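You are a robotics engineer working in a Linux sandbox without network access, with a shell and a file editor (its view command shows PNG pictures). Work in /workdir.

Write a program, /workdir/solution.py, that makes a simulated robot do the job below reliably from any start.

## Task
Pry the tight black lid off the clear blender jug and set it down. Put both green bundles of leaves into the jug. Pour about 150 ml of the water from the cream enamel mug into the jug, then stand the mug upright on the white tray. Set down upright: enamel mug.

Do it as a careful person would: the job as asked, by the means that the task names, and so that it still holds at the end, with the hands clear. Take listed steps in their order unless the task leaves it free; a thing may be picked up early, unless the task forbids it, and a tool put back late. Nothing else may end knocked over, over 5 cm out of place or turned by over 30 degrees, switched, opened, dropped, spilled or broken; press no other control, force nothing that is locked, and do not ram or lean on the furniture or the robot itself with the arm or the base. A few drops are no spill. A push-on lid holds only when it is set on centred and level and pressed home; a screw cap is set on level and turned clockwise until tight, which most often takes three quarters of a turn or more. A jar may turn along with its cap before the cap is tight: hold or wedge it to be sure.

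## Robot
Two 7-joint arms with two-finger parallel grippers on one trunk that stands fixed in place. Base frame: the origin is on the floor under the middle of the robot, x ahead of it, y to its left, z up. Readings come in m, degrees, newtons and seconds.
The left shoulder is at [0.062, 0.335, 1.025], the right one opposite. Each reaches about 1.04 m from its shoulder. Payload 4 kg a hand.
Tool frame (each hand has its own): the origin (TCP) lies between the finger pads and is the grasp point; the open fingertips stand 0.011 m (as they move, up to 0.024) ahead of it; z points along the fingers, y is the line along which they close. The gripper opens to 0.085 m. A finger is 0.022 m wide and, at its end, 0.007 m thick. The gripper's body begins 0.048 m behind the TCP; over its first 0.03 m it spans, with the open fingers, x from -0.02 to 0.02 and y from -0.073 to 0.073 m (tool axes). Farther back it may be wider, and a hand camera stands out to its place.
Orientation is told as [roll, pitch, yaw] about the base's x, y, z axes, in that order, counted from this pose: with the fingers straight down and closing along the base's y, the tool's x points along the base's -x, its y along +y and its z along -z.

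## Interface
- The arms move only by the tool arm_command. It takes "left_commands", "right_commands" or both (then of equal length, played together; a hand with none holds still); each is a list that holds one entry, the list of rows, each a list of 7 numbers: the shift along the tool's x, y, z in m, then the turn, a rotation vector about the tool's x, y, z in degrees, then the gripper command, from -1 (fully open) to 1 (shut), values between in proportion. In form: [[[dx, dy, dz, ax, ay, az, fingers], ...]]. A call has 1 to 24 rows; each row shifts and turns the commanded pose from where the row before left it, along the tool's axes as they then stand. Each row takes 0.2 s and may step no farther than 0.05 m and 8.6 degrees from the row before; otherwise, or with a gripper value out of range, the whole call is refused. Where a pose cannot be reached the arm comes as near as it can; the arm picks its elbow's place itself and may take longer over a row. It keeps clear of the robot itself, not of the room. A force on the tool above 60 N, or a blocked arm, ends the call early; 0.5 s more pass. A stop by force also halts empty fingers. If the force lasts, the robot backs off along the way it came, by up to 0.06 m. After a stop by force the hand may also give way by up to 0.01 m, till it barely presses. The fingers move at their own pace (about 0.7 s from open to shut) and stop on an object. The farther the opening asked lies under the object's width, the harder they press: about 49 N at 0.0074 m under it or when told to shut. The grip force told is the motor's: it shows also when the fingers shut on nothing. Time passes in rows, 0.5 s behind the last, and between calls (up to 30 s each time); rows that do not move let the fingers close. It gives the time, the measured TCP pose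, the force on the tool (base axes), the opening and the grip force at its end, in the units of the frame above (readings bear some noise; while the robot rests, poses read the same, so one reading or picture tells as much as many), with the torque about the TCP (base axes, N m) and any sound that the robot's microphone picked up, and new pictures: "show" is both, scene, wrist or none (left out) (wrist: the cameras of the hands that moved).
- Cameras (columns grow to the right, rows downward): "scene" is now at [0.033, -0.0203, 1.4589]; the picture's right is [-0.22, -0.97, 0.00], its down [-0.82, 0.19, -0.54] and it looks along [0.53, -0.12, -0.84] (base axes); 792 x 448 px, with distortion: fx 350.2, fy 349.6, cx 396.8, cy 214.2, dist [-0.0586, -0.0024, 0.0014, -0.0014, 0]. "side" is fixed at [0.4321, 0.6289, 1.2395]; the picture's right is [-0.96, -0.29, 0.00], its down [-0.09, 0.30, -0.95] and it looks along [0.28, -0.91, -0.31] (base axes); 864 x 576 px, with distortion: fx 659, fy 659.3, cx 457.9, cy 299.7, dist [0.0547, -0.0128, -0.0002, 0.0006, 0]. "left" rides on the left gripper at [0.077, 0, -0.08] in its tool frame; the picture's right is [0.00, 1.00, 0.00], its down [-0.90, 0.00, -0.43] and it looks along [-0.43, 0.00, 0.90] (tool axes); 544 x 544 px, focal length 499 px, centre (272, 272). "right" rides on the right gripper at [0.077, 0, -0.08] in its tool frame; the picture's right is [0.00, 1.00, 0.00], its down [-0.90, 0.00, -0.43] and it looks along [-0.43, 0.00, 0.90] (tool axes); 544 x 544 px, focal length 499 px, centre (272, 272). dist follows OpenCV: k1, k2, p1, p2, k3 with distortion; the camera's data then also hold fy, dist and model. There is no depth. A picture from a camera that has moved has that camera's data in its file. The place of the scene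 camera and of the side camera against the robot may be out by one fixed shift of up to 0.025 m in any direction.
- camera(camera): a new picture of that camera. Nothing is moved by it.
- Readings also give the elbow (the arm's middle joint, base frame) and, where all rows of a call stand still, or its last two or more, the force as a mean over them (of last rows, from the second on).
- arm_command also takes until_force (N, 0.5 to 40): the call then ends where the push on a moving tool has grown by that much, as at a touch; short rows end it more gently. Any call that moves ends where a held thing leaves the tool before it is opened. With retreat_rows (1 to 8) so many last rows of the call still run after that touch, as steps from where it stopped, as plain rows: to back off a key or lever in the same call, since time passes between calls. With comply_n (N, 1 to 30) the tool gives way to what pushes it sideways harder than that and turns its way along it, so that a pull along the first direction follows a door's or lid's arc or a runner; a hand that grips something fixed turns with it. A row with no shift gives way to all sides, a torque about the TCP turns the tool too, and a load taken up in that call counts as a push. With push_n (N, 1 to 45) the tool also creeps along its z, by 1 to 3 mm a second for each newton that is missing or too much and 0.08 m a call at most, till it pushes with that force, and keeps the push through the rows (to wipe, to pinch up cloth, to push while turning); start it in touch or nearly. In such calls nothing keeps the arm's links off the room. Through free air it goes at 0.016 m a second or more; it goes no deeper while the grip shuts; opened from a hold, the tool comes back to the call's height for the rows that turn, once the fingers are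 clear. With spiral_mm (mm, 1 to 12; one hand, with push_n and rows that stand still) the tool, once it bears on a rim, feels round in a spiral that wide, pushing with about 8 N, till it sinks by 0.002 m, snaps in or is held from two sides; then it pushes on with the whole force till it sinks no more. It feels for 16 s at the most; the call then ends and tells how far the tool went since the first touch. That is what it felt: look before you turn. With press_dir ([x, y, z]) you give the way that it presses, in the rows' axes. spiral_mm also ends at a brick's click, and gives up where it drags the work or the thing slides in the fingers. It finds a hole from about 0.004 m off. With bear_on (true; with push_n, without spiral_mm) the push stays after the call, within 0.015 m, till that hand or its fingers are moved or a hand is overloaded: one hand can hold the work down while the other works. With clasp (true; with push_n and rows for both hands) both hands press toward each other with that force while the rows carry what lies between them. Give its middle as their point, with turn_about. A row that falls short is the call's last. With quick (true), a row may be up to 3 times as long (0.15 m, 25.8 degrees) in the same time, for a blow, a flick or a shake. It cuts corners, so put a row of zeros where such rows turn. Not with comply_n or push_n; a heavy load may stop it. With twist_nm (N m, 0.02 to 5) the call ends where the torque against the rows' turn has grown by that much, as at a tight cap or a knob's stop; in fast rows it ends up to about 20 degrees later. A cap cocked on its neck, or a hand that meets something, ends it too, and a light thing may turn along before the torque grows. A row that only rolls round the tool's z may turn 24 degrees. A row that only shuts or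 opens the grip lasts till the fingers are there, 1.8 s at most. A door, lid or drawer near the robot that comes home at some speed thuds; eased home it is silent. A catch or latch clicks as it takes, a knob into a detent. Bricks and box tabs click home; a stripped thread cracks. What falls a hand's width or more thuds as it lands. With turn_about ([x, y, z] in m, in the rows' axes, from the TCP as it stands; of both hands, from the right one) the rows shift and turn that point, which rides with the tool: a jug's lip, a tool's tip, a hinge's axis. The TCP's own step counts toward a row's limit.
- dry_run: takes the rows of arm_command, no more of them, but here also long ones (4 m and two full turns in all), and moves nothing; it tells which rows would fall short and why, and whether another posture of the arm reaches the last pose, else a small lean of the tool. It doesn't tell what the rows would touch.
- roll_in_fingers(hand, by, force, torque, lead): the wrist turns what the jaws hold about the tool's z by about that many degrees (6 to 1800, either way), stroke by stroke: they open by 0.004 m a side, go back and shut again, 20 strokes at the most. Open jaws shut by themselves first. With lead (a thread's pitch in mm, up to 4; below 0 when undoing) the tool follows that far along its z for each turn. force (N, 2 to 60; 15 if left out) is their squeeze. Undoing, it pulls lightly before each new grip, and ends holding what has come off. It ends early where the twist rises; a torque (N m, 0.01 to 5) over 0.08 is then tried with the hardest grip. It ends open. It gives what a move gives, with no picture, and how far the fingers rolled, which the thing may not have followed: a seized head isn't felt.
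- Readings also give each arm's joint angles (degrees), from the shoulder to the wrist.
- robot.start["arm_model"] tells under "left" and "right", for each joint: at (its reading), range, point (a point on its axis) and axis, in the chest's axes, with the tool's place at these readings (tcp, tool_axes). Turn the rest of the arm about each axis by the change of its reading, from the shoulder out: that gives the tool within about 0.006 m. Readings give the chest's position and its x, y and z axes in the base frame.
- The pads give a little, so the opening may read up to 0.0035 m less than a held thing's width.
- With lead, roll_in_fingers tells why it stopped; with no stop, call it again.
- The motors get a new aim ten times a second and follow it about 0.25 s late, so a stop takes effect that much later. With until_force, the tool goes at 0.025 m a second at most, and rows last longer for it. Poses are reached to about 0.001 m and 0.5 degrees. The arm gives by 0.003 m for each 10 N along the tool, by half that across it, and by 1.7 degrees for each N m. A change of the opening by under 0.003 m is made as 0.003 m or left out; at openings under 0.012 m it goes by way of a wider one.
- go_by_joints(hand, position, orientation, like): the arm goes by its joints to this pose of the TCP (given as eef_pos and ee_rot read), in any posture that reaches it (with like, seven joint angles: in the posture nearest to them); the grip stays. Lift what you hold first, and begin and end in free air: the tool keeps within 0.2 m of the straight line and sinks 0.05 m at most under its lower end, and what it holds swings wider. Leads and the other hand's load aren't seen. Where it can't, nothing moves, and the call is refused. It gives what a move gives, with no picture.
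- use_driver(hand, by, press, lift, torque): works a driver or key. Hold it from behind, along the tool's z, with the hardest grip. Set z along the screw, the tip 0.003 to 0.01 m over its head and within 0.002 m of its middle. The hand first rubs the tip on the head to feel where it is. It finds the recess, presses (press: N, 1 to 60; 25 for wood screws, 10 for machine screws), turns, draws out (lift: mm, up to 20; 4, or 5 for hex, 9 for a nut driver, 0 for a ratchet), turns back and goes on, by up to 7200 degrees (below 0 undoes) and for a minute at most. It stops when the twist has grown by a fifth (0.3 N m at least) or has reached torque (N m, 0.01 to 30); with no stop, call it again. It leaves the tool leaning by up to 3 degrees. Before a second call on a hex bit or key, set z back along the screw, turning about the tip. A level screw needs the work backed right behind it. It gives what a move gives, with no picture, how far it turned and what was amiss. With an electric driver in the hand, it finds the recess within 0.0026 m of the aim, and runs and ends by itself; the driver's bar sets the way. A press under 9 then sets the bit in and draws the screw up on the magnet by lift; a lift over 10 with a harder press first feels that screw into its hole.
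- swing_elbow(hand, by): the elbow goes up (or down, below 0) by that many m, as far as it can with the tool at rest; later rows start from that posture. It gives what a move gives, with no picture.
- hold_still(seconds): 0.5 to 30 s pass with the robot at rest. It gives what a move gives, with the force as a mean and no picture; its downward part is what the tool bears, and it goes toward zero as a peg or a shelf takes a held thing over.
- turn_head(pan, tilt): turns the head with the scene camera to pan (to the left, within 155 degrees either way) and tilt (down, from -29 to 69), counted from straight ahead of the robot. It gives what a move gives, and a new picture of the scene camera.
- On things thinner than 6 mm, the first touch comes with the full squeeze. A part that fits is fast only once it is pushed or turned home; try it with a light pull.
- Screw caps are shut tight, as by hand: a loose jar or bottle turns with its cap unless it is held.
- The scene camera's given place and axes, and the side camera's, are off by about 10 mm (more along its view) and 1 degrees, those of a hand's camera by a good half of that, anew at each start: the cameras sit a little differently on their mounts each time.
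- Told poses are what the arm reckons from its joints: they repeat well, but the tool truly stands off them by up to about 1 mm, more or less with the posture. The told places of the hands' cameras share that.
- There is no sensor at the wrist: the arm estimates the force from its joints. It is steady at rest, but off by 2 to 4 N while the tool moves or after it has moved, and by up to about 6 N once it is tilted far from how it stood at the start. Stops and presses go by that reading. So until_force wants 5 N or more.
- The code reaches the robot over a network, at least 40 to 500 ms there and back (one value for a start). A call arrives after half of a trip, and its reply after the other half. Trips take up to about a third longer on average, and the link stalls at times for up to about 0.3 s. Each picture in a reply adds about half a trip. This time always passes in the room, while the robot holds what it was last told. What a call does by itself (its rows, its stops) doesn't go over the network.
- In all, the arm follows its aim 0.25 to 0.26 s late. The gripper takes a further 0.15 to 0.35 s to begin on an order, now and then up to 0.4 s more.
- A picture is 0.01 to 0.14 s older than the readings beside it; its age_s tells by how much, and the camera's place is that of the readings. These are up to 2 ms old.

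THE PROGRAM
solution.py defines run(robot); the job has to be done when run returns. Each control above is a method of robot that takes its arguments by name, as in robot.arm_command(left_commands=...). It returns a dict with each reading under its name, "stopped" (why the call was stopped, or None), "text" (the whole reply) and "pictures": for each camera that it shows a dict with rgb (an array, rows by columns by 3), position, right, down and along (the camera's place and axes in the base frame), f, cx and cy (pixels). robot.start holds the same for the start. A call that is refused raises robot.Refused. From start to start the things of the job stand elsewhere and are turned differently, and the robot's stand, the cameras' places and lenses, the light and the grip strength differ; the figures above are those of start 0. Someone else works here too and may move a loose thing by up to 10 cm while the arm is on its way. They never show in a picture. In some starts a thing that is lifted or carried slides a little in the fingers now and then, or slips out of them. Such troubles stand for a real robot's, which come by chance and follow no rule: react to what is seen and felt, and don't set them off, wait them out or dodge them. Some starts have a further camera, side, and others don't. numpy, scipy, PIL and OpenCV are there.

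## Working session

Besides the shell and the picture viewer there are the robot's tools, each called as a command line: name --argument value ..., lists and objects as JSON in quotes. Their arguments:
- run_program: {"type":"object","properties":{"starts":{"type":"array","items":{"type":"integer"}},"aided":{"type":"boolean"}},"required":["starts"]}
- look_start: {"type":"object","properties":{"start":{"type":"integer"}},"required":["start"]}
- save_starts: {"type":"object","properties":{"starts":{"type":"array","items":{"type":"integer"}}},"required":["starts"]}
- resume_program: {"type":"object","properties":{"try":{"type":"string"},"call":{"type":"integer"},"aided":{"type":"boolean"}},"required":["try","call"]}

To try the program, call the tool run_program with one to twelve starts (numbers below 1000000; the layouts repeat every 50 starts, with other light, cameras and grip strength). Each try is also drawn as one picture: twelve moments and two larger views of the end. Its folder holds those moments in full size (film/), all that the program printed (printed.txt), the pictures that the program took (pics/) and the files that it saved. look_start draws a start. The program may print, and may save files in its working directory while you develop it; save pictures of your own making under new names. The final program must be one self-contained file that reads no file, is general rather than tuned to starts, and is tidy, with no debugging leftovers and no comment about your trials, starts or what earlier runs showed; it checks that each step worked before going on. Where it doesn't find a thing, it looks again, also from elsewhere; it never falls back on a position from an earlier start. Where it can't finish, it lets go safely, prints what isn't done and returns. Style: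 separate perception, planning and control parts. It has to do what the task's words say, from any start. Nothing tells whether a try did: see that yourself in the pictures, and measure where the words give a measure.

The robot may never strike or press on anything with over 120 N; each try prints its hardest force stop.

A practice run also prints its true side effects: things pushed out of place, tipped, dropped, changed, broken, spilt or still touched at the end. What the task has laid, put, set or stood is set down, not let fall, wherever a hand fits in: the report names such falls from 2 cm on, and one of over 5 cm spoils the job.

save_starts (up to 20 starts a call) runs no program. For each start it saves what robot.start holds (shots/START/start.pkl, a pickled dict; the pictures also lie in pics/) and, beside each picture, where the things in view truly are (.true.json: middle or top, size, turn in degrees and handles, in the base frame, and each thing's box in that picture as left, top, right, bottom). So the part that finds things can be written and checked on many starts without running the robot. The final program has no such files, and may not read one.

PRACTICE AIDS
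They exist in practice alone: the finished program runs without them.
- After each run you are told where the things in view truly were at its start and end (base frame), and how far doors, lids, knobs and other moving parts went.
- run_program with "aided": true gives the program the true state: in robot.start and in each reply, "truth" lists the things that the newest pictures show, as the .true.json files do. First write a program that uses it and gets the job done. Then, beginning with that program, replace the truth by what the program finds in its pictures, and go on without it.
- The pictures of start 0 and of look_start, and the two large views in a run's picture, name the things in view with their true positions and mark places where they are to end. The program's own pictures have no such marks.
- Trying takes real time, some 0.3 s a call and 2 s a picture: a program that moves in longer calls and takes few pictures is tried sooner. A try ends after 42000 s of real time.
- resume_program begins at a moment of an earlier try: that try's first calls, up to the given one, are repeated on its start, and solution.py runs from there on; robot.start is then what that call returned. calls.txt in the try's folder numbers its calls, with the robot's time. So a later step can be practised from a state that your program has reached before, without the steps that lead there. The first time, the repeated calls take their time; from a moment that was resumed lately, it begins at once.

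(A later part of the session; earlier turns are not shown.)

run_program --starts '[0,1,2,3,4,6,8,14,16,18,24,26]' --aided true

```text
start 0: the program ran to its end; ended at 170 s after 87 calls; force stops 0; side effects: blender jug was pushed out of place; picture: runs/025_start0/film.png
truly, at the start (base frame, m): blender jug middle [0.616, -0.455, 0.853], turned -33.0 degrees; pandan bundle middle [0.804, 0.024, 0.787], turned -176.0 degrees; pandan bundle middle [0.806, -0.036, 0.783], turned -168.0 degrees; enamel cup middle [0.596, 0.069, 0.805], turned 178.0 degrees; draining tray top [0.814, -0.113, 0.764], turned -176.0 degrees; blender lid middle [0.596, -0.442, 0.963], turned -33.0 degrees; pandan tea box middle [0.655, -0.615, 1.197], turned 0.0 degrees
truly, at the end (base frame, m): blender jug middle [0.595, -0.199, 0.853], turned 91.0 degrees; pandan bundle middle [0.804, 0.024, 0.787], turned -176.0 degrees; pandan bundle middle [0.806, -0.036, 0.783], turned -168.0 degrees; enamel cup middle [0.596, 0.069, 0.805], turned 178.0 degrees; draining tray top [0.814, -0.113, 0.764], turned -176.0 degrees; pandan tea box middle [0.655, -0.615, 1.197], turned 0.0 degrees; blender rotor middle [0.595, -0.222, 0.783], turned to -0.0 degrees (shut 0.0, open 360.0)
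truly, parts that move: blender rotor turns from 0 (shut) to 360 (open) degrees: -0 at the start, -0 to -0 on the way, -0 at the end; oven door turns from 0 (shut) to 88 (open) degrees: 0 at the start, 0 to 0 on the way, 0 at the end; oven heat dial turns from 0 (shut) to 270 (open) degrees: 0 at the start, 0 to 0 on the way, 0 at the end; oven timer turns from 0 (shut) to 270 (open) degrees: 0 at the start, 0 to 0 on the way, 0 at the end; waffle maker lid turns from 0 (shut) to 95 (open) degrees: -0 at the start, -0 to -0 on the way, -0 at the end; waffle maker socket switch turns from -7 (shut) to 7 (open) degrees: -7 at the start, -7 to -7 on the way, -7 at the end; oven socket switch turns from -7 (shut) to 7 (open) degrees: 7 at the start, 7 to 7 on the way, 7 at the end; sideboard top drawer slides from 0 (shut) to 280 (open) mm: 0 at the start, 0 to 0 on the way, 0 at the end
[87]  ',name,short(a[:3]),'->',short(r));REC.append((name,pack(a),pack(r),{k:np.copy(v) for k,v in TRUTH.items()}));return r
  File "solution.py", line 498, in find_leaves
    green = [view.sample(view.leaf, transform(jug, points)) > 0.5 for view in views]
             ~~~~~~~~~~~^^^^^^^^^^^^^^^^^^^^^^^^^^^^^^^^^^^
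  File "solution.py", line 210, in sample
    values = [cv2.remap(image, rows[index:index + 30000], None, cv2.INTER_LINEAR,
              ~~~~~~~~~^^^^^^^^^^^^^^^^^^^^^^^^^^^^^^^^^^^^^^^^^^^^^^^^^^^^^^^^^^
                        borderMode=cv2.BORDER_CONSTANT, borderValue=(np.nan,) * 4)
                        ^^^^^^^^^^^^^^^^^^^^^^^^^^^^^^^^^^^^^^^^^^^^^^^^^^^^^^^^^^
cv2.error: OpenCV(4.12.0) /io/opencv/modules/imgproc/src/imgwarp.cpp:1713: error: (-215:Assertion failed) dst.cols < SHRT_MAX && dst.rows < SHRT_MAX && src.cols < SHRT_MAX && src.rows < SHRT_MAX in function 'remap'

start 1: the program ran to its end; ended at 140 s after 71 calls; force stops 0; side effects: none; picture: runs/025_start1/film.png
truly, at the start (base frame, m): blender jug middle [0.684, -0.199, 0.853], turned 26.0 degrees; pandan bundle middle [0.779, -0.018, 0.787], turned -8.0 degrees; pandan bundle middle [0.79, 0.041, 0.783], turned 0.0 degrees; enamel cup middle [0.579, 0.324, 0.805], turned -5.0 degrees; draining tray top [0.798, 0.118, 0.764], turned -8.0 degrees; blender lid middle [0.663, -0.209, 0.963], turned 26.0 degrees; pandan tea box middle [0.655, -0.515, 1.197], turned 0.0 degrees; blender rotor middle [0.663, -0.209, 0.783], turned to 0.0 degrees (shut 0.0, open 360.0)
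truly, at the end (base frame, m): blender jug middle [0.688, -0.196, 0.853], turned 27.0 degrees; pandan bundle middle [0.779, -0.018, 0.787], turned -8.0 degrees; pandan bundle middle [0.79, 0.041, 0.783], turned 0.0 degrees; enamel cup middle [0.579, 0.324, 0.805], turned -5.0 degrees; draining tray top [0.798, 0.118, 0.764], turned -8.0 degrees; pandan tea box middle [0.655, -0.515, 1.197], turned 0.0 degrees; oven door middle [0.608, -0.696, 0.981], turned to 0.0 degrees (shut 0.0, open 88.0); blender rotor middle [0.667, -0.206, 0.783], turned to 0.0 degrees (shut 0.0, open 360.0); waffle maker middle [0.775, -0.63, 1.204], turned -90.0 degrees; waffle maker lid middle [0.778, -0.63, 1.251], turned to -0.0 degrees (shut 0.0, open 95.0); waffle maker cord middle [0.898, -0.419, 0.942]
truly, parts that move: blender rotor turns from 0 (shut) to 360 (open) degrees: 0 at the start, 0 to 0 on the way, 0 at the end; oven door turns from 0 (shut) to 88 (open) degrees: 0 at the start, 0 to 0 on the way, 0 at the end; waffle maker lid turns from 0 (shut) to 95 (open) degrees: -0 at the start, -0 to -0 on the way, -0 at the end; oven heat dial turns from 0 (shut) to 270 (open) degrees: 0 at the start, 0 to 0 on the way, 0 at the end; oven timer turns from 0 (shut) to 270 (open) degrees: 0 at the start, 0 to 0 on the way, 0 at the end; waffle maker socket switch turns from -7 (shut) to 7 (open) degrees: -7 at the start, -7 to -7 on the way, -7 at the end; oven socket switch turns from -7 (shut) to 7 (open) degrees: 7 at the start, 7 to 7 on the way, 7 at the end; sideboard top drawer slides from 0 (shut) to 280 (open) mm: 0 at the start, 0 to 0 on the way, 0 at the end
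[71]  ',name,short(a[:3]),'->',short(r));REC.append((name,pack(a),pack(r),{k:np.copy(v) for k,v in TRUTH.items()}));return r
  File "solution.py", line 498, in find_leaves
    green = [view.sample(view.leaf, transform(jug, points)) > 0.5 for view in views]
             ~~~~~~~~~~~^^^^^^^^^^^^^^^^^^^^^^^^^^^^^^^^^^^
  File "solution.py", line 210, in sample
    values = [cv2.remap(image, rows[index:index + 30000], None, cv2.INTER_LINEAR,
              ~~~~~~~~~^^^^^^^^^^^^^^^^^^^^^^^^^^^^^^^^^^^^^^^^^^^^^^^^^^^^^^^^^^
                        borderMode=cv2.BORDER_CONSTANT, borderValue=(np.nan,) * 4)
                        ^^^^^^^^^^^^^^^^^^^^^^^^^^^^^^^^^^^^^^^^^^^^^^^^^^^^^^^^^^
cv2.error: OpenCV(4.12.0) /io/opencv/modules/imgproc/src/imgwarp.cpp:1713: error: (-215:Assertion failed) dst.cols < SHRT_MAX && dst.rows < SHRT_MAX && src.cols < SHRT_MAX && src.rows < SHRT_MAX in function 'remap'

start 2: the program ran to its end; ended at 207 s after 108 calls; force stops 0; side effects: blender jug was pushed out of place; picture: runs/025_start2/film.png
truly, at the start (base frame, m): blender jug middle [0.857, -0.468, 0.853], turned 91.0 degrees; pandan bundle middle [0.732, 0.008, 0.787], turned -163.0 degrees; pandan bundle middle [0.747, -0.05, 0.783], turned -155.0 degrees; enamel cup middle [0.684, 0.152, 0.805], turned 0.0 degrees; draining tray top [0.772, -0.123, 0.764], turned -163.0 degrees
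truly, at the end (base frame, m): blender jug middle [0.636, -0.302, 0.853], turned 111.0 degrees; pandan bundle middle [0.732, 0.008, 0.787], turned -163.0 degrees; pandan bundle middle [0.747, -0.05, 0.783], turned -155.0 degrees; enamel cup middle [0.684, 0.152, 0.805], turned 0.0 degrees; draining tray top [0.772, -0.123, 0.764], turned -163.0 degrees; pandan tea box middle [0.705, -0.615, 1.197], turned 0.0 degrees; oven door middle [0.658, -0.796, 0.981], turned to 0.0 degrees (shut 0.0, open 88.0); blender rotor middle [0.645, -0.324, 0.783], turned to -0.0 degrees (shut 0.0, open 360.0); waffle maker middle [0.825, -0.73, 1.204], turned -90.0 degrees; waffle maker lid middle [0.828, -0.73, 1.251], turned to -0.0 degrees (shut 0.0, open 95.0); waffle maker cord middle [0.948, -0.519, 0.942]
truly, parts that move: oven door turns from 0 (shut) to 88 (open) degrees: 0 at the start, 0 to 0 on the way, 0 at the end; oven heat dial turns from 0 (shut) to 270 (open) degrees: 0 at the start, 0 to 0 on the way, 0 at the end; waffle maker socket switch turns from -7 (shut) to 7 (open) degrees: -7 at the start, -7 to -7 on the way, -7 at the end; oven socket switch turns from -7 (shut) to 7 (open) degrees: 7 at the start, 7 to 7 on the way, 7 at the end; waffle maker lid turns from 0 (shut) to 95 (open) degrees: -0 at the start, -0 to -0 on the way, -0 at the end; blender rotor turns from 0 (shut) to 360 (open) degrees: 0 at the start, 0 to 0 on the way, -0 at the end; sideboard top drawer slides from 0 (shut) to 280 (open) mm: 0 at the start, 0 to 0 on the way, 0 at the end
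[44] pry_lid: it slipped out of the fingers
[108]  ',name,short(a[:3]),'->',short(r));REC.append((name,pack(a),pack(r),{k:np.copy(v) for k,v in TRUTH.items()}));return r
  File "solution.py", line 498, in find_leaves
    green = [view.sample(view.leaf, transform(jug, points)) > 0.5 for view in views]
             ~~~~~~~~~~~^^^^^^^^^^^^^^^^^^^^^^^^^^^^^^^^^^^
  File "solution.py", line 210, in sample
    values = [cv2.remap(image, rows[index:index + 30000], None, cv2.INTER_LINEAR,
              ~~~~~~~~~^^^^^^^^^^^^^^^^^^^^^^^^^^^^^^^^^^^^^^^^^^^^^^^^^^^^^^^^^^
                        borderMode=cv2.BORDER_CONSTANT, borderValue=(np.nan,) * 4)
                        ^^^^^^^^^^^^^^^^^^^^^^^^^^^^^^^^^^^^^^^^^^^^^^^^^^^^^^^^^^
cv2.error: OpenCV(4.12.0) /io/opencv/modules/imgproc/src/imgwarp.cpp:1713: error: (-215:Assertion failed) dst.cols < SHRT_MAX && dst.rows < SHRT_MAX && src.cols < SHRT_MAX && src.rows < SHRT_MAX in function 'remap'

start 3: the program ran to its end; ended at 134 s after 71 calls; force stops 0; side effects: none; picture: runs/025_start3/film.png
truly, at the start (base frame, m): blender jug middle [0.738, -0.347, 0.853], turned 172.0 degrees; pandan bundle middle [0.603, -0.047, 0.787], turned -95.0 degrees; pandan bundle middle [0.662, -0.055, 0.783], turned -87.0 degrees; enamel cup middle [0.618, 0.151, 0.805], turned 8.0 degrees; draining tray top [0.739, -0.059, 0.764], turned -95.0 degrees; pandan tea box middle [0.655, -0.565, 1.197], turned 0.0 degrees; blender lid middle [0.761, -0.35, 0.963], turned 172.0 degrees
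truly, at the end (base frame, m): blender jug middle [0.737, -0.348, 0.853], turned 171.0 degrees; pandan bundle middle [0.603, -0.047, 0.787], turned -95.0 degrees; pandan bundle middle [0.662, -0.055, 0.783], turned -87.0 degrees; enamel cup middle [0.618, 0.151, 0.805], turned 8.0 degrees; draining tray top [0.739, -0.059, 0.764], turned -95.0 degrees; pandan tea box middle [0.655, -0.565, 1.197], turned 0.0 degrees; waffle maker middle [0.775, -0.68, 1.204], turned -90.0 degrees; waffle maker lid middle [0.778, -0.68, 1.251], turned to -0.0 degrees (shut 0.0, open 95.0); oven door middle [0.608, -0.746, 0.981], turned to 0.0 degrees (shut 0.0, open 88.0); waffle maker cord middle [0.898, -0.469, 0.942]; blender lid middle [0.605, -0.411, 0.778], turned 173.0 degrees
truly, parts that move: oven door turns from 0 (shut) to 88 (open) degrees: 0 at the start, 0 to 0 on the way, 0 at the end; oven heat dial turns from 0 (shut) to 270 (open) degrees: 0 at the start, 0 to 0 on the way, 0 at the end; oven timer turns from 0 (shut) to 270 (open) degrees: 0 at the start, 0 to 0 on the way, 0 at the end; waffle maker socket switch turns from -7 (shut) to 7 (open) degrees: -7 at the start, -7 to -7 on the way, -7 at the end; blender rotor turns from 0 (shut) to 360 (open) degrees: -0 at the start, -0 to -0 on the way, 0 at the end; oven socket switch turns from -7 (shut) to 7 (open) degrees: 7 at the start, 7 to 7 on the way, 7 at the end; waffle maker lid turns from 0 (shut) to 95 (open) degrees: -0 at the start, -0 to -0 on the way, -0 at the end; sideboard top drawer slides from 0 (shut) to 280 (open) mm: 0 at the start, 0 to 0 on the way, 0 at the end
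[71]  ',name,short(a[:3]),'->',short(r));REC.append((name,pack(a),pack(r),{k:np.copy(v) for k,v in TRUTH.items()}));return r
  File "solution.py", line 498, in find_leaves
    green = [view.sample(view.leaf, transform(jug, points)) > 0.5 for view in views]
             ~~~~~~~~~~~^^^^^^^^^^^^^^^^^^^^^^^^^^^^^^^^^^^
  File "solution.py", line 210, in sample
    values = [cv2.remap(image, rows[index:index + 30000], None, cv2.INTER_LINEAR,
              ~~~~~~~~~^^^^^^^^^^^^^^^^^^^^^^^^^^^^^^^^^^^^^^^^^^^^^^^^^^^^^^^^^^
                        borderMode=cv2.BORDER_CONSTANT, borderValue=(np.nan,) * 4)
                        ^^^^^^^^^^^^^^^^^^^^^^^^^^^^^^^^^^^^^^^^^^^^^^^^^^^^^^^^^^
cv2.error: OpenCV(4.12.0) /io/opencv/modules/imgproc/src/imgwarp.cpp:1713: error: (-215:Assertion failed) dst.cols < SHRT_MAX && dst.rows < SHRT_MAX && src.cols < SHRT_MAX && src.rows < SHRT_MAX in function 'remap'

start 4: the program ran to its end; ended at 134 s after 67 calls; force stops 0; side effects: none; picture: runs/025_start4/film.png
truly, at the start (base frame, m): blender jug middle [0.722, -0.35, 0.853], turned 63.0 degrees; pandan bundle middle [0.833, 0.035, 0.787], turned 100.0 degrees; pandan bundle middle [0.774, 0.027, 0.783], turned 108.0 degrees; enamel cup middle [0.789, 0.25, 0.805], turned -84.0 degrees; draining tray top [0.698, 0.011, 0.764], turned 100.0 degrees; pandan tea box middle [0.655, -0.615, 1.197], turned 0.0 degrees; oven door middle [0.608, -0.796, 0.981], turned to 0.0 degrees (shut 0.0, open 88.0)
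truly, at the end (base frame, m): blender jug middle [0.722, -0.349, 0.853], turned 67.0 degrees; pandan bundle middle [0.833, 0.035, 0.787], turned 100.0 degrees; pandan bundle middle [0.774, 0.027, 0.783], turned 108.0 degrees; enamel cup middle [0.789, 0.25, 0.805], turned -84.0 degrees; draining tray top [0.698, 0.011, 0.764], turned 100.0 degrees; pandan tea box middle [0.655, -0.615, 1.197], turned 0.0 degrees; oven door middle [0.608, -0.796, 0.981], turned to 0.0 degrees (shut 0.0, open 88.0); waffle maker middle [0.775, -0.73, 1.204], turned -90.0 degrees; blender rotor middle [0.713, -0.371, 0.783], turned to -0.0 degrees (shut 0.0, open 360.0); waffle maker lid middle [0.778, -0.73, 1.251], turned to -0.0 degrees (shut 0.0, open 95.0); waffle maker cord middle [0.898, -0.519, 0.942]; blender lid middle [0.599, -0.237, 0.778], turned 63.0 degrees
truly, parts that move: oven door turns from 0 (shut) to 88 (open) degrees: 0 at the start, 0 to 0 on the way, 0 at the end; oven heat dial turns from 0 (shut) to 270 (open) degrees: 0 at the start, 0 to 0 on the way, 0 at the end; oven timer turns from 0 (shut) to 270 (open) degrees: 0 at the start, 0 to 0 on the way, 0 at the end; waffle maker lid turns from 0 (shut) to 95 (open) degrees: -0 at the start, -0 to -0 on the way, -0 at the end; blender rotor turns from 0 (shut) to 360 (open) degrees: -0 at the start, -0 to -0 on the way, -0 at the end; waffle maker socket switch turns from -7 (shut) to 7 (open) degrees: -7 at the start, -7 to -7 on the way, -7 at the end; oven socket switch turns from -7 (shut) to 7 (open) degrees: 7 at the start, 7 to 7 on the way, 7 at the end; sideboard top drawer slides from 0 (shut) to 280 (open) mm: 0 at the start, 0 to 0 on the way, 0 at the end
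[67]  ',name,short(a[:3]),'->',short(r));REC.append((name,pack(a),pack(r),{k:np.copy(v) for k,v in TRUTH.items()}));return r
  File "solution.py", line 498, in find_leaves
    green = [view.sample(view.leaf, transform(jug, points)) > 0.5 for view in views]
             ~~~~~~~~~~~^^^^^^^^^^^^^^^^^^^^^^^^^^^^^^^^^^^
  File "solution.py", line 210, in sample
    values = [cv2.remap(image, rows[index:index + 30000], None, cv2.INTER_LINEAR,
              ~~~~~~~~~^^^^^^^^^^^^^^^^^^^^^^^^^^^^^^^^^^^^^^^^^^^^^^^^^^^^^^^^^^
                        borderMode=cv2.BORDER_CONSTANT, borderValue=(np.nan,) * 4)
                        ^^^^^^^^^^^^^^^^^^^^^^^^^^^^^^^^^^^^^^^^^^^^^^^^^^^^^^^^^^
cv2.error: OpenCV(4.12.0) /io/opencv/modules/imgproc/src/imgwarp.cpp:1713: error: (-215:Assertion failed) dst.cols < SHRT_MAX && dst.rows < SHRT_MAX && src.cols < SHRT_MAX && src.rows < SHRT_MAX in function 'remap'

start 6: the program ran to its end; ended at 248 s after 115 calls; force stops 0; side effects: blender jug was pushed out of place; picture: runs/025_start6/film.png
truly, at the start (base frame, m): blender jug middle [0.668, -0.452, 0.853], turned 84.0 degrees; pandan bundle middle [0.614, -0.182, 0.787], turned -89.0 degrees; pandan bundle middle [0.674, -0.184, 0.783], turned -81.0 degrees; enamel cup middle [0.719, 0.087, 0.805], turned -108.0 degrees; draining tray top [0.751, -0.179, 0.764], turned -89.0 degrees; blender lid middle [0.666, -0.475, 0.963], turned 84.0 degrees; pandan tea box middle [0.705, -0.615, 1.197], turned 0.0 degrees
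truly, at the end (base frame, m): blender jug middle [0.771, -0.139, 0.857], turned 126.0 degrees; pandan bundle middle [0.614, -0.182, 0.787], turned -89.0 degrees; pandan bundle middle [0.674, -0.184, 0.783], turned -81.0 degrees; enamel cup middle [0.719, 0.087, 0.805], turned -108.0 degrees; draining tray top [0.751, -0.179, 0.764], turned -89.0 degrees; pandan tea box middle [0.705, -0.615, 1.197], turned 0.0 degrees; blender rotor middle [0.784, -0.158, 0.787], turned to 0.0 degrees (shut 0.0, open 360.0); draining tray middle [0.751, -0.179, 0.768], turned -89.0 degrees; waffle maker cord middle [0.948, -0.519, 0.942]; blender lid middle [0.849, -0.465, 0.778], turned 64.0 degrees; waffle maker plug middle [1.018, -0.35, 0.901], turned -90.0 degrees; waffle maker socket switch middle [1.02, -0.381, 0.926], turned to -7.0 degrees (shut -7.0, open 7.0)
truly, parts that move: oven door turns from 0 (shut) to 88 (open) degrees: 0 at the start, 0 to 0 on the way, 0 at the end; oven heat dial turns from 0 (shut) to 270 (open) degrees: 0 at the start, 0 to 0 on the way, 0 at the end; blender rotor turns from 0 (shut) to 360 (open) degrees: -0 at the start, -0 to -0 on the way, 0 at the end; waffle maker lid turns from 0 (shut) to 95 (open) degrees: -0 at the start, -0 to -0 on the way, -0 at the end; waffle maker socket switch turns from -7 (shut) to 7 (open) degrees: -7 at the start, -7 to -7 on the way, -7 at the end; oven socket switch turns from -7 (shut) to 7 (open) degrees: 7 at the start, 7 to 7 on the way, 7 at the end; sideboard top drawer slides from 0 (shut) to 280 (open) mm: 0 at the start, 0 to 0 on the way, 0 at the end
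[115]  ',name,short(a[:3]),'->',short(r));REC.append((name,pack(a),pack(r),{k:np.copy(v) for k,v in TRUTH.items()}));return r
  File "solution.py", line 498, in find_leaves
    green = [view.sample(view.leaf, transform(jug, points)) > 0.5 for view in views]
             ~~~~~~~~~~~^^^^^^^^^^^^^^^^^^^^^^^^^^^^^^^^^^^
  File "solution.py", line 210, in sample
    values = [cv2.remap(image, rows[index:index + 30000], None, cv2.INTER_LINEAR,
              ~~~~~~~~~^^^^^^^^^^^^^^^^^^^^^^^^^^^^^^^^^^^^^^^^^^^^^^^^^^^^^^^^^^
                        borderMode=cv2.BORDER_CONSTANT, borderValue=(np.nan,) * 4)
                        ^^^^^^^^^^^^^^^^^^^^^^^^^^^^^^^^^^^^^^^^^^^^^^^^^^^^^^^^^^
cv2.error: OpenCV(4.12.0) /io/opencv/modules/imgproc/src/imgwarp.cpp:1713: error: (-215:Assertion failed) dst.cols < SHRT_MAX && dst.rows < SHRT_MAX && src.cols < SHRT_MAX && src.rows < SHRT_MAX in function 'remap'

start 8: the program ran to its end; ended at 180 s after 97 calls; force stops 0; side effects: blender jug was pushed out of place; picture: runs/025_start8/film.png
truly, at the start (base frame, m): blender jug middle [0.708, -0.441, 0.853], turned -172.0 degrees; pandan bundle middle [0.903, -0.087, 0.787], turned 101.0 degrees; pandan bundle middle [0.845, -0.095, 0.783], turned 109.0 degrees; enamel cup middle [0.726, 0.162, 0.805], turned -59.0 degrees; draining tray top [0.769, -0.113, 0.764], turned 101.0 degrees
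truly, at the end (base frame, m): blender jug middle [0.682, -0.405, 0.853], turned 144.0 degrees; pandan bundle middle [0.903, -0.087, 0.787], turned 101.0 degrees; pandan bundle middle [0.845, -0.095, 0.783], turned 109.0 degrees; enamel cup middle [0.726, 0.162, 0.805], turned -59.0 degrees; draining tray top [0.769, -0.113, 0.764], turned 101.0 degrees; pandan tea box middle [0.705, -0.565, 1.197], turned 0.0 degrees; oven door middle [0.658, -0.746, 0.981], turned to 0.0 degrees (shut 0.0, open 88.0); waffle maker middle [0.825, -0.68, 1.204], turned -90.0 degrees; waffle maker lid middle [0.828, -0.68, 1.251], turned to -0.0 degrees (shut 0.0, open 95.0); blender rotor middle [0.701, -0.418, 0.783], turned to -0.0 degrees (shut 0.0, open 360.0); waffle maker cord middle [0.948, -0.469, 0.942]
truly, parts that move: oven door turns from 0 (shut) to 88 (open) degrees: 0 at the start, 0 to 0 on the way, 0 at the end; oven heat dial turns from 0 (shut) to 270 (open) degrees: 0 at the start, 0 to 0 on the way, 0 at the end; blender rotor turns from 0 (shut) to 360 (open) degrees: -0 at the start, -0 to -0 on the way, -0 at the end; waffle maker lid turns from 0 (shut) to 95 (open) degrees: -0 at the start, -0 to -0 on the way, -0 at the end; waffle maker socket switch turns from -7 (shut) to 7 (open) degrees: -7 at the start, -7 to -7 on the way, -7 at the end; sideboard top drawer slides from 0 (shut) to 280 (open) mm: 0 at the start, 0 to 0 on the way, 0 at the end; oven socket switch turns from -7 (shut) to 7 (open) degrees: 7 at the start, 7 to 7 on the way, 7 at the end; oven timer turns from 0 (shut) to 270 (open) degrees: 0 at the start, 0 to 0 on the way, 0 at the end
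[97]  ',name,short(a[:3]),'->',short(r));REC.append((name,pack(a),pack(r),{k:np.copy(v) for k,v in TRUTH.items()}));return r
  File "solution.py", line 498, in find_leaves
    green = [view.sample(view.leaf, transform(jug, points)) > 0.5 for view in views]
             ~~~~~~~~~~~^^^^^^^^^^^^^^^^^^^^^^^^^^^^^^^^^^^
  File "solution.py", line 210, in sample
    values = [cv2.remap(image, rows[index:index + 30000], None, cv2.INTER_LINEAR,
              ~~~~~~~~~^^^^^^^^^^^^^^^^^^^^^^^^^^^^^^^^^^^^^^^^^^^^^^^^^^^^^^^^^^
                        borderMode=cv2.BORDER_CONSTANT, borderValue=(np.nan,) * 4)
                        ^^^^^^^^^^^^^^^^^^^^^^^^^^^^^^^^^^^^^^^^^^^^^^^^^^^^^^^^^^
cv2.error: OpenCV(4.12.0) /io/opencv/modules/imgproc/src/imgwarp.cpp:1713: error: (-215:Assertion failed) dst.cols < SHRT_MAX && dst.rows < SHRT_MAX && src.cols < SHRT_MAX && src.rows < SHRT_MAX in function 'remap'

start 14: the program ran to its end; ended at 291 s after 156 calls; force stops 0; side effects: none; picture: runs/025_start14/film.png
truly, at the start (base frame, m): blender jug middle [0.796, -0.357, 0.853], turned -99.0 degrees; pandan bundle middle [0.866, -0.066, 0.787], turned 51.0 degrees; pandan bundle middle [0.821, -0.027, 0.783], turned 59.0 degrees; enamel cup middle [0.657, 0.336, 0.805], turned -83.0 degrees; draining tray top [0.759, 0.019, 0.764], turned 52.0 degrees; pandan tea box middle [0.705, -0.565, 1.197], turned 0.0 degrees; oven door middle [0.658, -0.746, 0.981], turned to 0.0 degrees (shut 0.0, open 88.0)
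truly, at the end (base frame, m): blender jug middle [0.802, -0.353, 0.853], turned -95.0 degrees; pandan bundle middle [0.866, -0.066, 0.787], turned 51.0 degrees; pandan bundle middle [0.821, -0.027, 0.783], turned 59.0 degrees; enamel cup middle [0.657, 0.336, 0.805], turned -83.0 degrees; draining tray top [0.759, 0.019, 0.764], turned 52.0 degrees; oven heat dial middle [0.635, -1.028, 1.03], turned to 0.0 degrees (shut 0.0, open 270.0)
truly, parts that move: oven door turns from 0 (shut) to 88 (open) degrees: 0 at the start, 0 to 0 on the way, 0 at the end; oven heat dial turns from 0 (shut) to 270 (open) degrees: 0 at the start, 0 to 0 on the way, 0 at the end; waffle maker lid turns from 0 (shut) to 95 (open) degrees: -0 at the start, -0 to -0 on the way, -0 at the end; blender rotor turns from 0 (shut) to 360 (open) degrees: 0 at the start, 0 to 0 on the way, 0 at the end; waffle maker socket switch turns from -7 (shut) to 7 (open) degrees: -7 at the start, -7 to -7 on the way, -7 at the end; sideboard top drawer slides from 0 (shut) to 280 (open) mm: 0 at the start, 0 to 0 on the way, 0 at the end; oven socket switch turns from -7 (shut) to 7 (open) degrees: 7 at the start, 7 to 7 on the way, 7 at the end; oven timer turns from 0 (shut) to 270 (open) degrees: 0 at the start, 0 to 0 on the way, 0 at the end
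[91] set_lid_down: the open jug does not show from the side
[104] set_lid_down: the open jug does not show from the side
[117] set_lid_down: the open jug does not show from the side
[130] set_lid_down: the open jug does not show from the side
[156] Not done: set the lid down; put the first bundle in; put the second bundle in; pour the water; stand the mug on the tray

start 16: the program ran to its end; ended at 219 s after 110 calls; force stops 0; side effects: blender jug was pushed out of place; picture: runs/025_start16/film.png
truly, at the start (base frame, m): blender jug middle [0.71, -0.507, 0.853], turned 8.0 degrees; pandan bundle middle [0.675, -0.021, 0.787], turned 168.0 degrees; pandan bundle middle [0.66, -0.079, 0.783], turned 176.0 degrees; enamel cup middle [0.634, 0.125, 0.805], turned 0.0 degrees; draining tray top [0.646, -0.155, 0.764], turned 168.0 degrees; pandan tea box middle [0.655, -0.615, 1.197], turned 0.0 degrees; blender lid middle [0.687, -0.51, 0.964], turned 8.0 degrees
truly, at the end (base frame, m): blender jug middle [0.592, -0.222, 0.857], turned 90.0 degrees; pandan bundle middle [0.675, -0.021, 0.787], turned 168.0 degrees; pandan bundle middle [0.66, -0.079, 0.783], turned 176.0 degrees; enamel cup middle [0.634, 0.125, 0.805], turned 0.0 degrees; draining tray top [0.646, -0.155, 0.764], turned 168.0 degrees; pandan tea box middle [0.655, -0.615, 1.197], turned 0.0 degrees; blender rotor middle [0.592, -0.246, 0.787], turned to -0.0 degrees (shut 0.0, open 360.0); oven door middle [0.608, -0.796, 0.981], turned to 0.0 degrees (shut 0.0, open 88.0)
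truly, parts that move: oven door turns from 0 (shut) to 88 (open) degrees: 0 at the start, 0 to 0 on the way, 0 at the end; waffle maker lid turns from 0 (shut) to 95 (open) degrees: -0 at the start, -0 to -0 on the way, -0 at the end; oven heat dial turns from 0 (shut) to 270 (open) degrees: 0 at the start, 0 to 0 on the way, 0 at the end; oven timer turns from 0 (shut) to 270 (open) degrees: 0 at the start, 0 to 0 on the way, 0 at the end; blender rotor turns from 0 (shut) to 360 (open) degrees: 0 at the start, 0 to 0 on the way, -0 at the end; oven socket switch turns from -7 (shut) to 7 (open) degrees: 7 at the start, 7 to 7 on the way, 7 at the end; waffle maker socket switch turns from -7 (shut) to 7 (open) degrees: -7 at the start, -7 to -7 on the way, -7 at the end; sideboard top drawer slides from 0 (shut) to 280 (open) mm: 0 at the start, 0 to 0 on the way, 0 at the end
[110]  ',name,short(a[:3]),'->',short(r));REC.append((name,pack(a),pack(r),{k:np.copy(v) for k,v in TRUTH.items()}));return r
  File "solution.py", line 498, in find_leaves
    green = [view.sample(view.leaf, transform(jug, points)) > 0.5 for view in views]
             ~~~~~~~~~~~^^^^^^^^^^^^^^^^^^^^^^^^^^^^^^^^^^^
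  File "solution.py", line 210, in sample
    values = [cv2.remap(image, rows[index:index + 30000], None, cv2.INTER_LINEAR,
              ~~~~~~~~~^^^^^^^^^^^^^^^^^^^^^^^^^^^^^^^^^^^^^^^^^^^^^^^^^^^^^^^^^^
                        borderMode=cv2.BORDER_CONSTANT, borderValue=(np.nan,) * 4)
                        ^^^^^^^^^^^^^^^^^^^^^^^^^^^^^^^^^^^^^^^^^^^^^^^^^^^^^^^^^^
cv2.error: OpenCV(4.12.0) /io/opencv/modules/imgproc/src/imgwarp.cpp:1713: error: (-215:Assertion failed) dst.cols < SHRT_MAX && dst.rows < SHRT_MAX && src.cols < SHRT_MAX && src.rows < SHRT_MAX in function 'remap'

start 18: the program ran to its end; ended at 334 s after 175 calls; force stops 0; side effects: none; picture: runs/025_start18/film.png
truly, at the start (base frame, m): blender jug middle [0.747, -0.429, 0.853], turned -135.0 degrees; pandan bundle middle [0.625, -0.126, 0.787], turned -98.0 degrees; pandan bundle middle [0.684, -0.137, 0.783], turned -90.0 degrees; enamel cup middle [0.634, 0.2, 0.805], turned 0.0 degrees; draining tray top [0.761, -0.145, 0.764], turned -98.0 degrees; pandan tea box middle [0.655, -0.615, 1.197], turned 0.0 degrees
truly, at the end (base frame, m): blender jug middle [0.753, -0.416, 0.853], turned -124.0 degrees; pandan bundle middle [0.625, -0.126, 0.787], turned -98.0 degrees; pandan bundle middle [0.684, -0.137, 0.783], turned -90.0 degrees; enamel cup middle [0.634, 0.2, 0.805], turned 0.0 degrees; draining tray top [0.761, -0.145, 0.764], turned -98.0 degrees; oven heat dial middle [0.585, -1.078, 1.03], turned to 0.0 degrees (shut 0.0, open 270.0); oven door middle [0.608, -0.796, 0.981], turned to 0.0 degrees (shut 0.0, open 88.0); oven timer middle [0.585, -1.078, 0.9], turned to 0.0 degrees (shut 0.0, open 270.0)
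truly, parts that move: oven door turns from 0 (shut) to 88 (open) degrees: 0 at the start, 0 to 0 on the way, 0 at the end; oven timer turns from 0 (shut) to 270 (open) degrees: 0 at the start, 0 to 0 on the way, 0 at the end; oven heat dial turns from 0 (shut) to 270 (open) degrees: 0 at the start, 0 to 0 on the way, 0 at the end; blender rotor turns from 0 (shut) to 360 (open) degrees: -0 at the start, -0 to -0 on the way, 0 at the end; waffle maker socket switch turns from -7 (shut) to 7 (open) degrees: -7 at the start, -7 to -7 on the way, -7 at the end; oven socket switch turns from -7 (shut) to 7 (open) degrees: 7 at the start, 7 to 7 on the way, 7 at the end; waffle maker lid turns from 0 (shut) to 95 (open) degrees: -0 at the start, -0 to -0 on the way, -0 at the end; sideboard top drawer slides from 0 (shut) to 280 (open) mm: 0 at the start, 0 to 0 on the way, 0 at the end
[94] set_lid_down: the open jug does not show from the side
[119] set_lid_down: the open jug does not show from the side
[132] set_lid_down: the open jug does not show from the side
[145] set_lid_down: the open jug does not show from the side
[151] return_jug: the jug is not where it was
[175] Not done: set the lid down; put the first bundle in; put the second bundle in; pour the water; stand the mug on the tray

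start 24: the program ran to its end; ended at 175 s after 75 calls; force stops 0; side effects: none; picture: runs/025_start24/film.png
truly, at the start (base frame, m): blender jug middle [0.594, -0.276, 0.853], turned -175.0 degrees; pandan bundle middle [0.906, 0.008, 0.787], turned 102.0 degrees; pandan bundle middle [0.847, -0.002, 0.783], turned 110.0 degrees; enamel cup middle [0.566, 0.255, 0.805], turned 87.0 degrees; draining tray top [0.772, -0.021, 0.764], turned 102.0 degrees; blender lid middle [0.617, -0.274, 0.963], turned -175.0 degrees; pandan tea box middle [0.655, -0.515, 1.197], turned 0.0 degrees; blender rotor middle [0.617, -0.274, 0.783], turned to -0.0 degrees (shut 0.0, open 360.0)
truly, at the end (base frame, m): blender jug middle [0.593, -0.277, 0.853], turned -174.0 degrees; pandan bundle middle [0.906, 0.008, 0.787], turned 102.0 degrees; pandan bundle middle [0.847, -0.002, 0.783], turned 110.0 degrees; enamel cup middle [0.566, 0.255, 0.805], turned 87.0 degrees; draining tray top [0.772, -0.021, 0.764], turned 102.0 degrees; pandan tea box middle [0.655, -0.515, 1.197], turned 0.0 degrees; oven door middle [0.608, -0.696, 0.981], turned to 0.0 degrees (shut 0.0, open 88.0); blender rotor middle [0.617, -0.275, 0.783], turned to 0.0 degrees (shut 0.0, open 360.0); waffle maker middle [0.775, -0.63, 1.204], turned -90.0 degrees; waffle maker lid middle [0.778, -0.63, 1.251], turned to -0.0 degrees (shut 0.0, open 95.0)
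truly, parts that move: blender rotor turns from 0 (shut) to 360 (open) degrees: -0 at the start, -0 to -0 on the way, 0 at the end; oven door turns from 0 (shut) to 88 (open) degrees: 0 at the start, 0 to 0 on the way, 0 at the end; oven heat dial turns from 0 (shut) to 270 (open) degrees: 0 at the start, 0 to 0 on the way, 0 at the end; oven timer turns from 0 (shut) to 270 (open) degrees: 0 at the start, 0 to 0 on the way, 0 at the end; waffle maker lid turns from 0 (shut) to 95 (open) degrees: -0 at the start, -0 to -0 on the way, -0 at the end; waffle maker socket switch turns from -7 (shut) to 7 (open) degrees: -7 at the start, -7 to -7 on the way, -7 at the end; oven socket switch turns from -7 (shut) to 7 (open) degrees: 7 at the start, 7 to 7 on the way, 7 at the end; left inner window slides from 0 (shut) to 445 (open) mm: 0 at the start, 0 to 0 on the way, 0 at the end
[75]  ',name,short(a[:3]),'->',short(r));REC.append((name,pack(a),pack(r),{k:np.copy(v) for k,v in TRUTH.items()}));return r
  File "solution.py", line 498, in find_leaves
    green = [view.sample(view.leaf, transform(jug, points)) > 0.5 for view in views]
             ~~~~~~~~~~~^^^^^^^^^^^^^^^^^^^^^^^^^^^^^^^^^^^
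  File "solution.py", line 210, in sample
    values = [cv2.remap(image, rows[index:index + 30000], None, cv2.INTER_LINEAR,
              ~~~~~~~~~^^^^^^^^^^^^^^^^^^^^^^^^^^^^^^^^^^^^^^^^^^^^^^^^^^^^^^^^^^
                        borderMode=cv2.BORDER_CONSTANT, borderValue=(np.nan,) * 4)
                        ^^^^^^^^^^^^^^^^^^^^^^^^^^^^^^^^^^^^^^^^^^^^^^^^^^^^^^^^^^
cv2.error: OpenCV(4.12.0) /io/opencv/modules/imgproc/src/imgwarp.cpp:1713: error: (-215:Assertion failed) dst.cols < SHRT_MAX && dst.rows < SHRT_MAX && src.cols < SHRT_MAX && src.rows < SHRT_MAX in function 'remap'

start 26: the program ran to its end; ended at 159 s after 78 calls; force stops 0; side effects: none; picture: runs/025_start26/film.png
truly, at the start (base frame, m): blender jug middle [0.724, -0.38, 0.853], turned -138.0 degrees; pandan bundle middle [0.804, -0.118, 0.787], turned 6.0 degrees; pandan bundle middle [0.8, -0.059, 0.783], turned 14.0 degrees; enamel cup middle [0.62, 0.275, 0.805], turned 0.0 degrees; draining tray top [0.789, 0.018, 0.764], turned 6.0 degrees; blender lid middle [0.741, -0.364, 0.963], turned -138.0 degrees
truly, at the end (base frame, m): blender jug middle [0.723, -0.38, 0.853], turned -138.0 degrees; pandan bundle middle [0.804, -0.118, 0.787], turned 6.0 degrees; pandan bundle middle [0.8, -0.059, 0.783], turned 14.0 degrees; enamel cup middle [0.62, 0.275, 0.805], turned 0.0 degrees; draining tray top [0.789, 0.018, 0.764], turned 6.0 degrees; pandan tea box middle [0.705, -0.615, 1.197], turned 0.0 degrees; oven door middle [0.658, -0.796, 0.981], turned to 0.0 degrees (shut 0.0, open 88.0); waffle maker middle [0.825, -0.73, 1.204], turned -90.0 degrees; waffle maker lid middle [0.828, -0.73, 1.251], turned to -0.0 degrees (shut 0.0, open 95.0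); blender lid middle [0.654, -0.506, 0.778], turned -167.0 degrees; waffle maker cord middle [0.948, -0.519, 0.942]; blender rotor middle [0.741, -0.364, 0.783], turned to -0.0 degrees (shut 0.0, open 360.0)
truly, parts that move: oven door turns from 0 (shut) to 88 (open) degrees: 0 at the start, 0 to 0 on the way, 0 at the end; oven heat dial turns from 0 (shut) to 270 (open) degrees: 0 at the start, 0 to 0 on the way, 0 at the end; waffle maker lid turns from 0 (shut) to 95 (open) degrees: -0 at the start, -0 to -0 on the way, -0 at the end; blender rotor turns from 0 (shut) to 360 (open) degrees: -0 at the start, -0 to -0 on the way, -0 at the end; waffle maker socket switch turns from -7 (shut) to 7 (open) degrees: -7 at the start, -7 to -7 on the way, -7 at the end; oven socket switch turns from -7 (shut) to 7 (open) degrees: 7 at the start, 7 to 7 on the way, 7 at the end; sideboard top drawer slides from 0 (shut) to 280 (open) mm: 0 at the start, 0 to 0 on the way, 0 at the end; middle sideboard left door turns from 0 (shut) to 92 (open) degrees: 0 at the start, 0 to 0 on the way, 0 at the end
[78]  ',name,short(a[:3]),'->',short(r));REC.append((name,pack(a),pack(r),{k:np.copy(v) for k,v in TRUTH.items()}));return r
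  File "solution.py", line 498, in find_leaves
    green = [view.sample(view.leaf, transform(jug, points)) > 0.5 for view in views]
             ~~~~~~~~~~~^^^^^^^^^^^^^^^^^^^^^^^^^^^^^^^^^^^
  File "solution.py", line 210, in sample
    values = [cv2.remap(image, rows[index:index + 30000], None, cv2.INTER_LINEAR,
              ~~~~~~~~~^^^^^^^^^^^^^^^^^^^^^^^^^^^^^^^^^^^^^^^^^^^^^^^^^^^^^^^^^^
                        borderMode=cv2.BORDER_CONSTANT, borderValue=(np.nan,) * 4)
                        ^^^^^^^^^^^^^^^^^^^^^^^^^^^^^^^^^^^^^^^^^^^^^^^^^^^^^^^^^^
cv2.error: OpenCV(4.12.0) /io/opencv/modules/imgproc/src/imgwarp.cpp:1713: error: (-215:Assertion failed) dst.cols < SHRT_MAX && dst.rows < SHRT_MAX && src.cols < SHRT_MAX && src.rows < SHRT_MAX in function 'remap'
```

```bash
cd /workdir; ls; ls runs | tail -20; pgrep -af mock.py; cat /tmp/mock1.txt | tail -120; wc -l src/*.py
```

```text
__pycache__
build.sh
dev
pics
runs
shots
solution.py
src
start0
020_start216
020_start50
020_start59
020_start66
021_start16
022_start9
023_start9
024_start9
025_start0
025_start1
025_start14
025_start16
025_start18
025_start2
025_start24
025_start26
025_start3
025_start4
025_start6
025_start8
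30 T354 cpu17 carry(.59,-.24 .18/100) l dip60 roll0 top74 l dip60f roll0 top74 pour lip90 h32 carry(.61,-.42 .17/100)
31 T404 cpu19 carry(.68,-.14 .11/100) l dip60 roll10 top58 l dip60 roll0 top74 pour lip45 h32 carry(.77,-.19 .11/100)
32 T426 cpu18 carry(.64,-.18 .31/120) r dip60 roll10 top58 r dip75 roll0 top66 pour lip-45 h32 carry(.67,-.48 .30/120)
33 T424 cpu21 carry(.60,-.24 .16/80) l dip60 roll30 top66 r dip45 roll10 top82 pour lip45 h20 carry(.74,-.33 .16/80)
34 T389 cpu19 carry(.59,-.24 .10/100) l dip60 roll10 top58 l dip60 roll0 top74 pour lip45 h32 carry(.59,-.34 .10/100)
35 T298 cpu20 l dip60f roll10 top58 l dip60 roll0 top74 pour lip90 h32
36 T49 cpu90 <pry_lid: there is no place to work on the jug> <Not done: pry the lid off; set the lid down; put the first bundle in; put the second bundle in; pour the water; stand the mug on the tray>
37 T395 cpu20 carry(.59,-.25 .23/100) l dip60 roll10 top58 l dip45 roll10 top82 pour lip90 h32 carry(.77,-.38 .23/100)
38 T379 cpu20 carry(.64,-.34 .15/40) l dip60 roll10 top58 l dip60 roll0 top74 pour lip90 h32 carry(.74,-.45 .15/40)
39 T400 cpu20 carry(.68,-.14 .13/80) l dip60f roll10 top58 l dip60 roll0 top74 pour lip45 h32 carry(.75,-.24 .13/80)
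40 T300 cpu13 l dip75f roll0 top74 l dip60 roll0 top74 pour lip65 h32
41 T395 cpu24 carry(.62,-.19 .14/120) l dip60f roll10 top58 l dip60 roll0 top74 pour lip25 h32 carry(.75,-.25 .14/120)
42 T388 cpu19 carry(.59,-.22 .28/0) l dip60f roll10 top58 l dip60f roll10 top74 pour lip-45 h32 carry(.76,-.44 .28/0)
43 T375 cpu20 carry(.59,-.35 .15/40) l dip60f roll0 top74 l dip60f roll0 top74 pour lip65 h32 carry(.73,-.40 .15/40) LIDONTRAY
44 T356 cpu16 carry(.64,-.19 .16/120) l dip75f roll20 top74 l dip75f roll30 top82 pour lip45 h32 carry(.66,-.35 .16/120)
45 T306 cpu13 l dip60 roll10 top58 l dip45 roll20 top82 pour lip-90 h32
46 T394 cpu27 carry(.62,-.20 TRAY .34/20) l dip60 roll10 top58 l dip60f roll10 top74 pour lip-45 h32 carry(.78,-.50 .34/20)
47 T388 cpu18 carry(.60,-.22 .19/80) l dip60 roll20 top66 r dip45 roll20 top82 pour lip45 h32 carry(.75,-.34 .19/80)
48 T412 cpu22 carry(.59,-.27 .17/100) l dip60 roll30 top66 r dip60 roll20 top82 pour lip45 h32 carry(.61,-.44 .17/100)
49 T360 cpu17 carry(.59,-.28 .25/100) l dip60f roll10 top58 l dip60 roll0 top74 pour lip-45 h32 carry(.78,-.43 .24/100) LIDONTRAY
50 T370 cpu18 carry(.59,-.24 .19/80) l dip60f roll0 top74 l dip60 roll0 top74 pour lip-45 h32 carry(.76,-.33 .19/80)
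51 T395 cpu18 carry(.59,-.25 .26/80) l dip45 roll10 top42 l dip60 roll30 top82 pour lip45 h32 carry(.79,-.42 .26/80)
    82 src/a_head.py
    94 src/b_geom.py
   357 src/c_perc.py
   300 src/d_plan.py
   417 src/e_task.py
   206 src/f_ctrl.py
   285 src/g_base.py
   459 src/h_job.py
  2200 total
```

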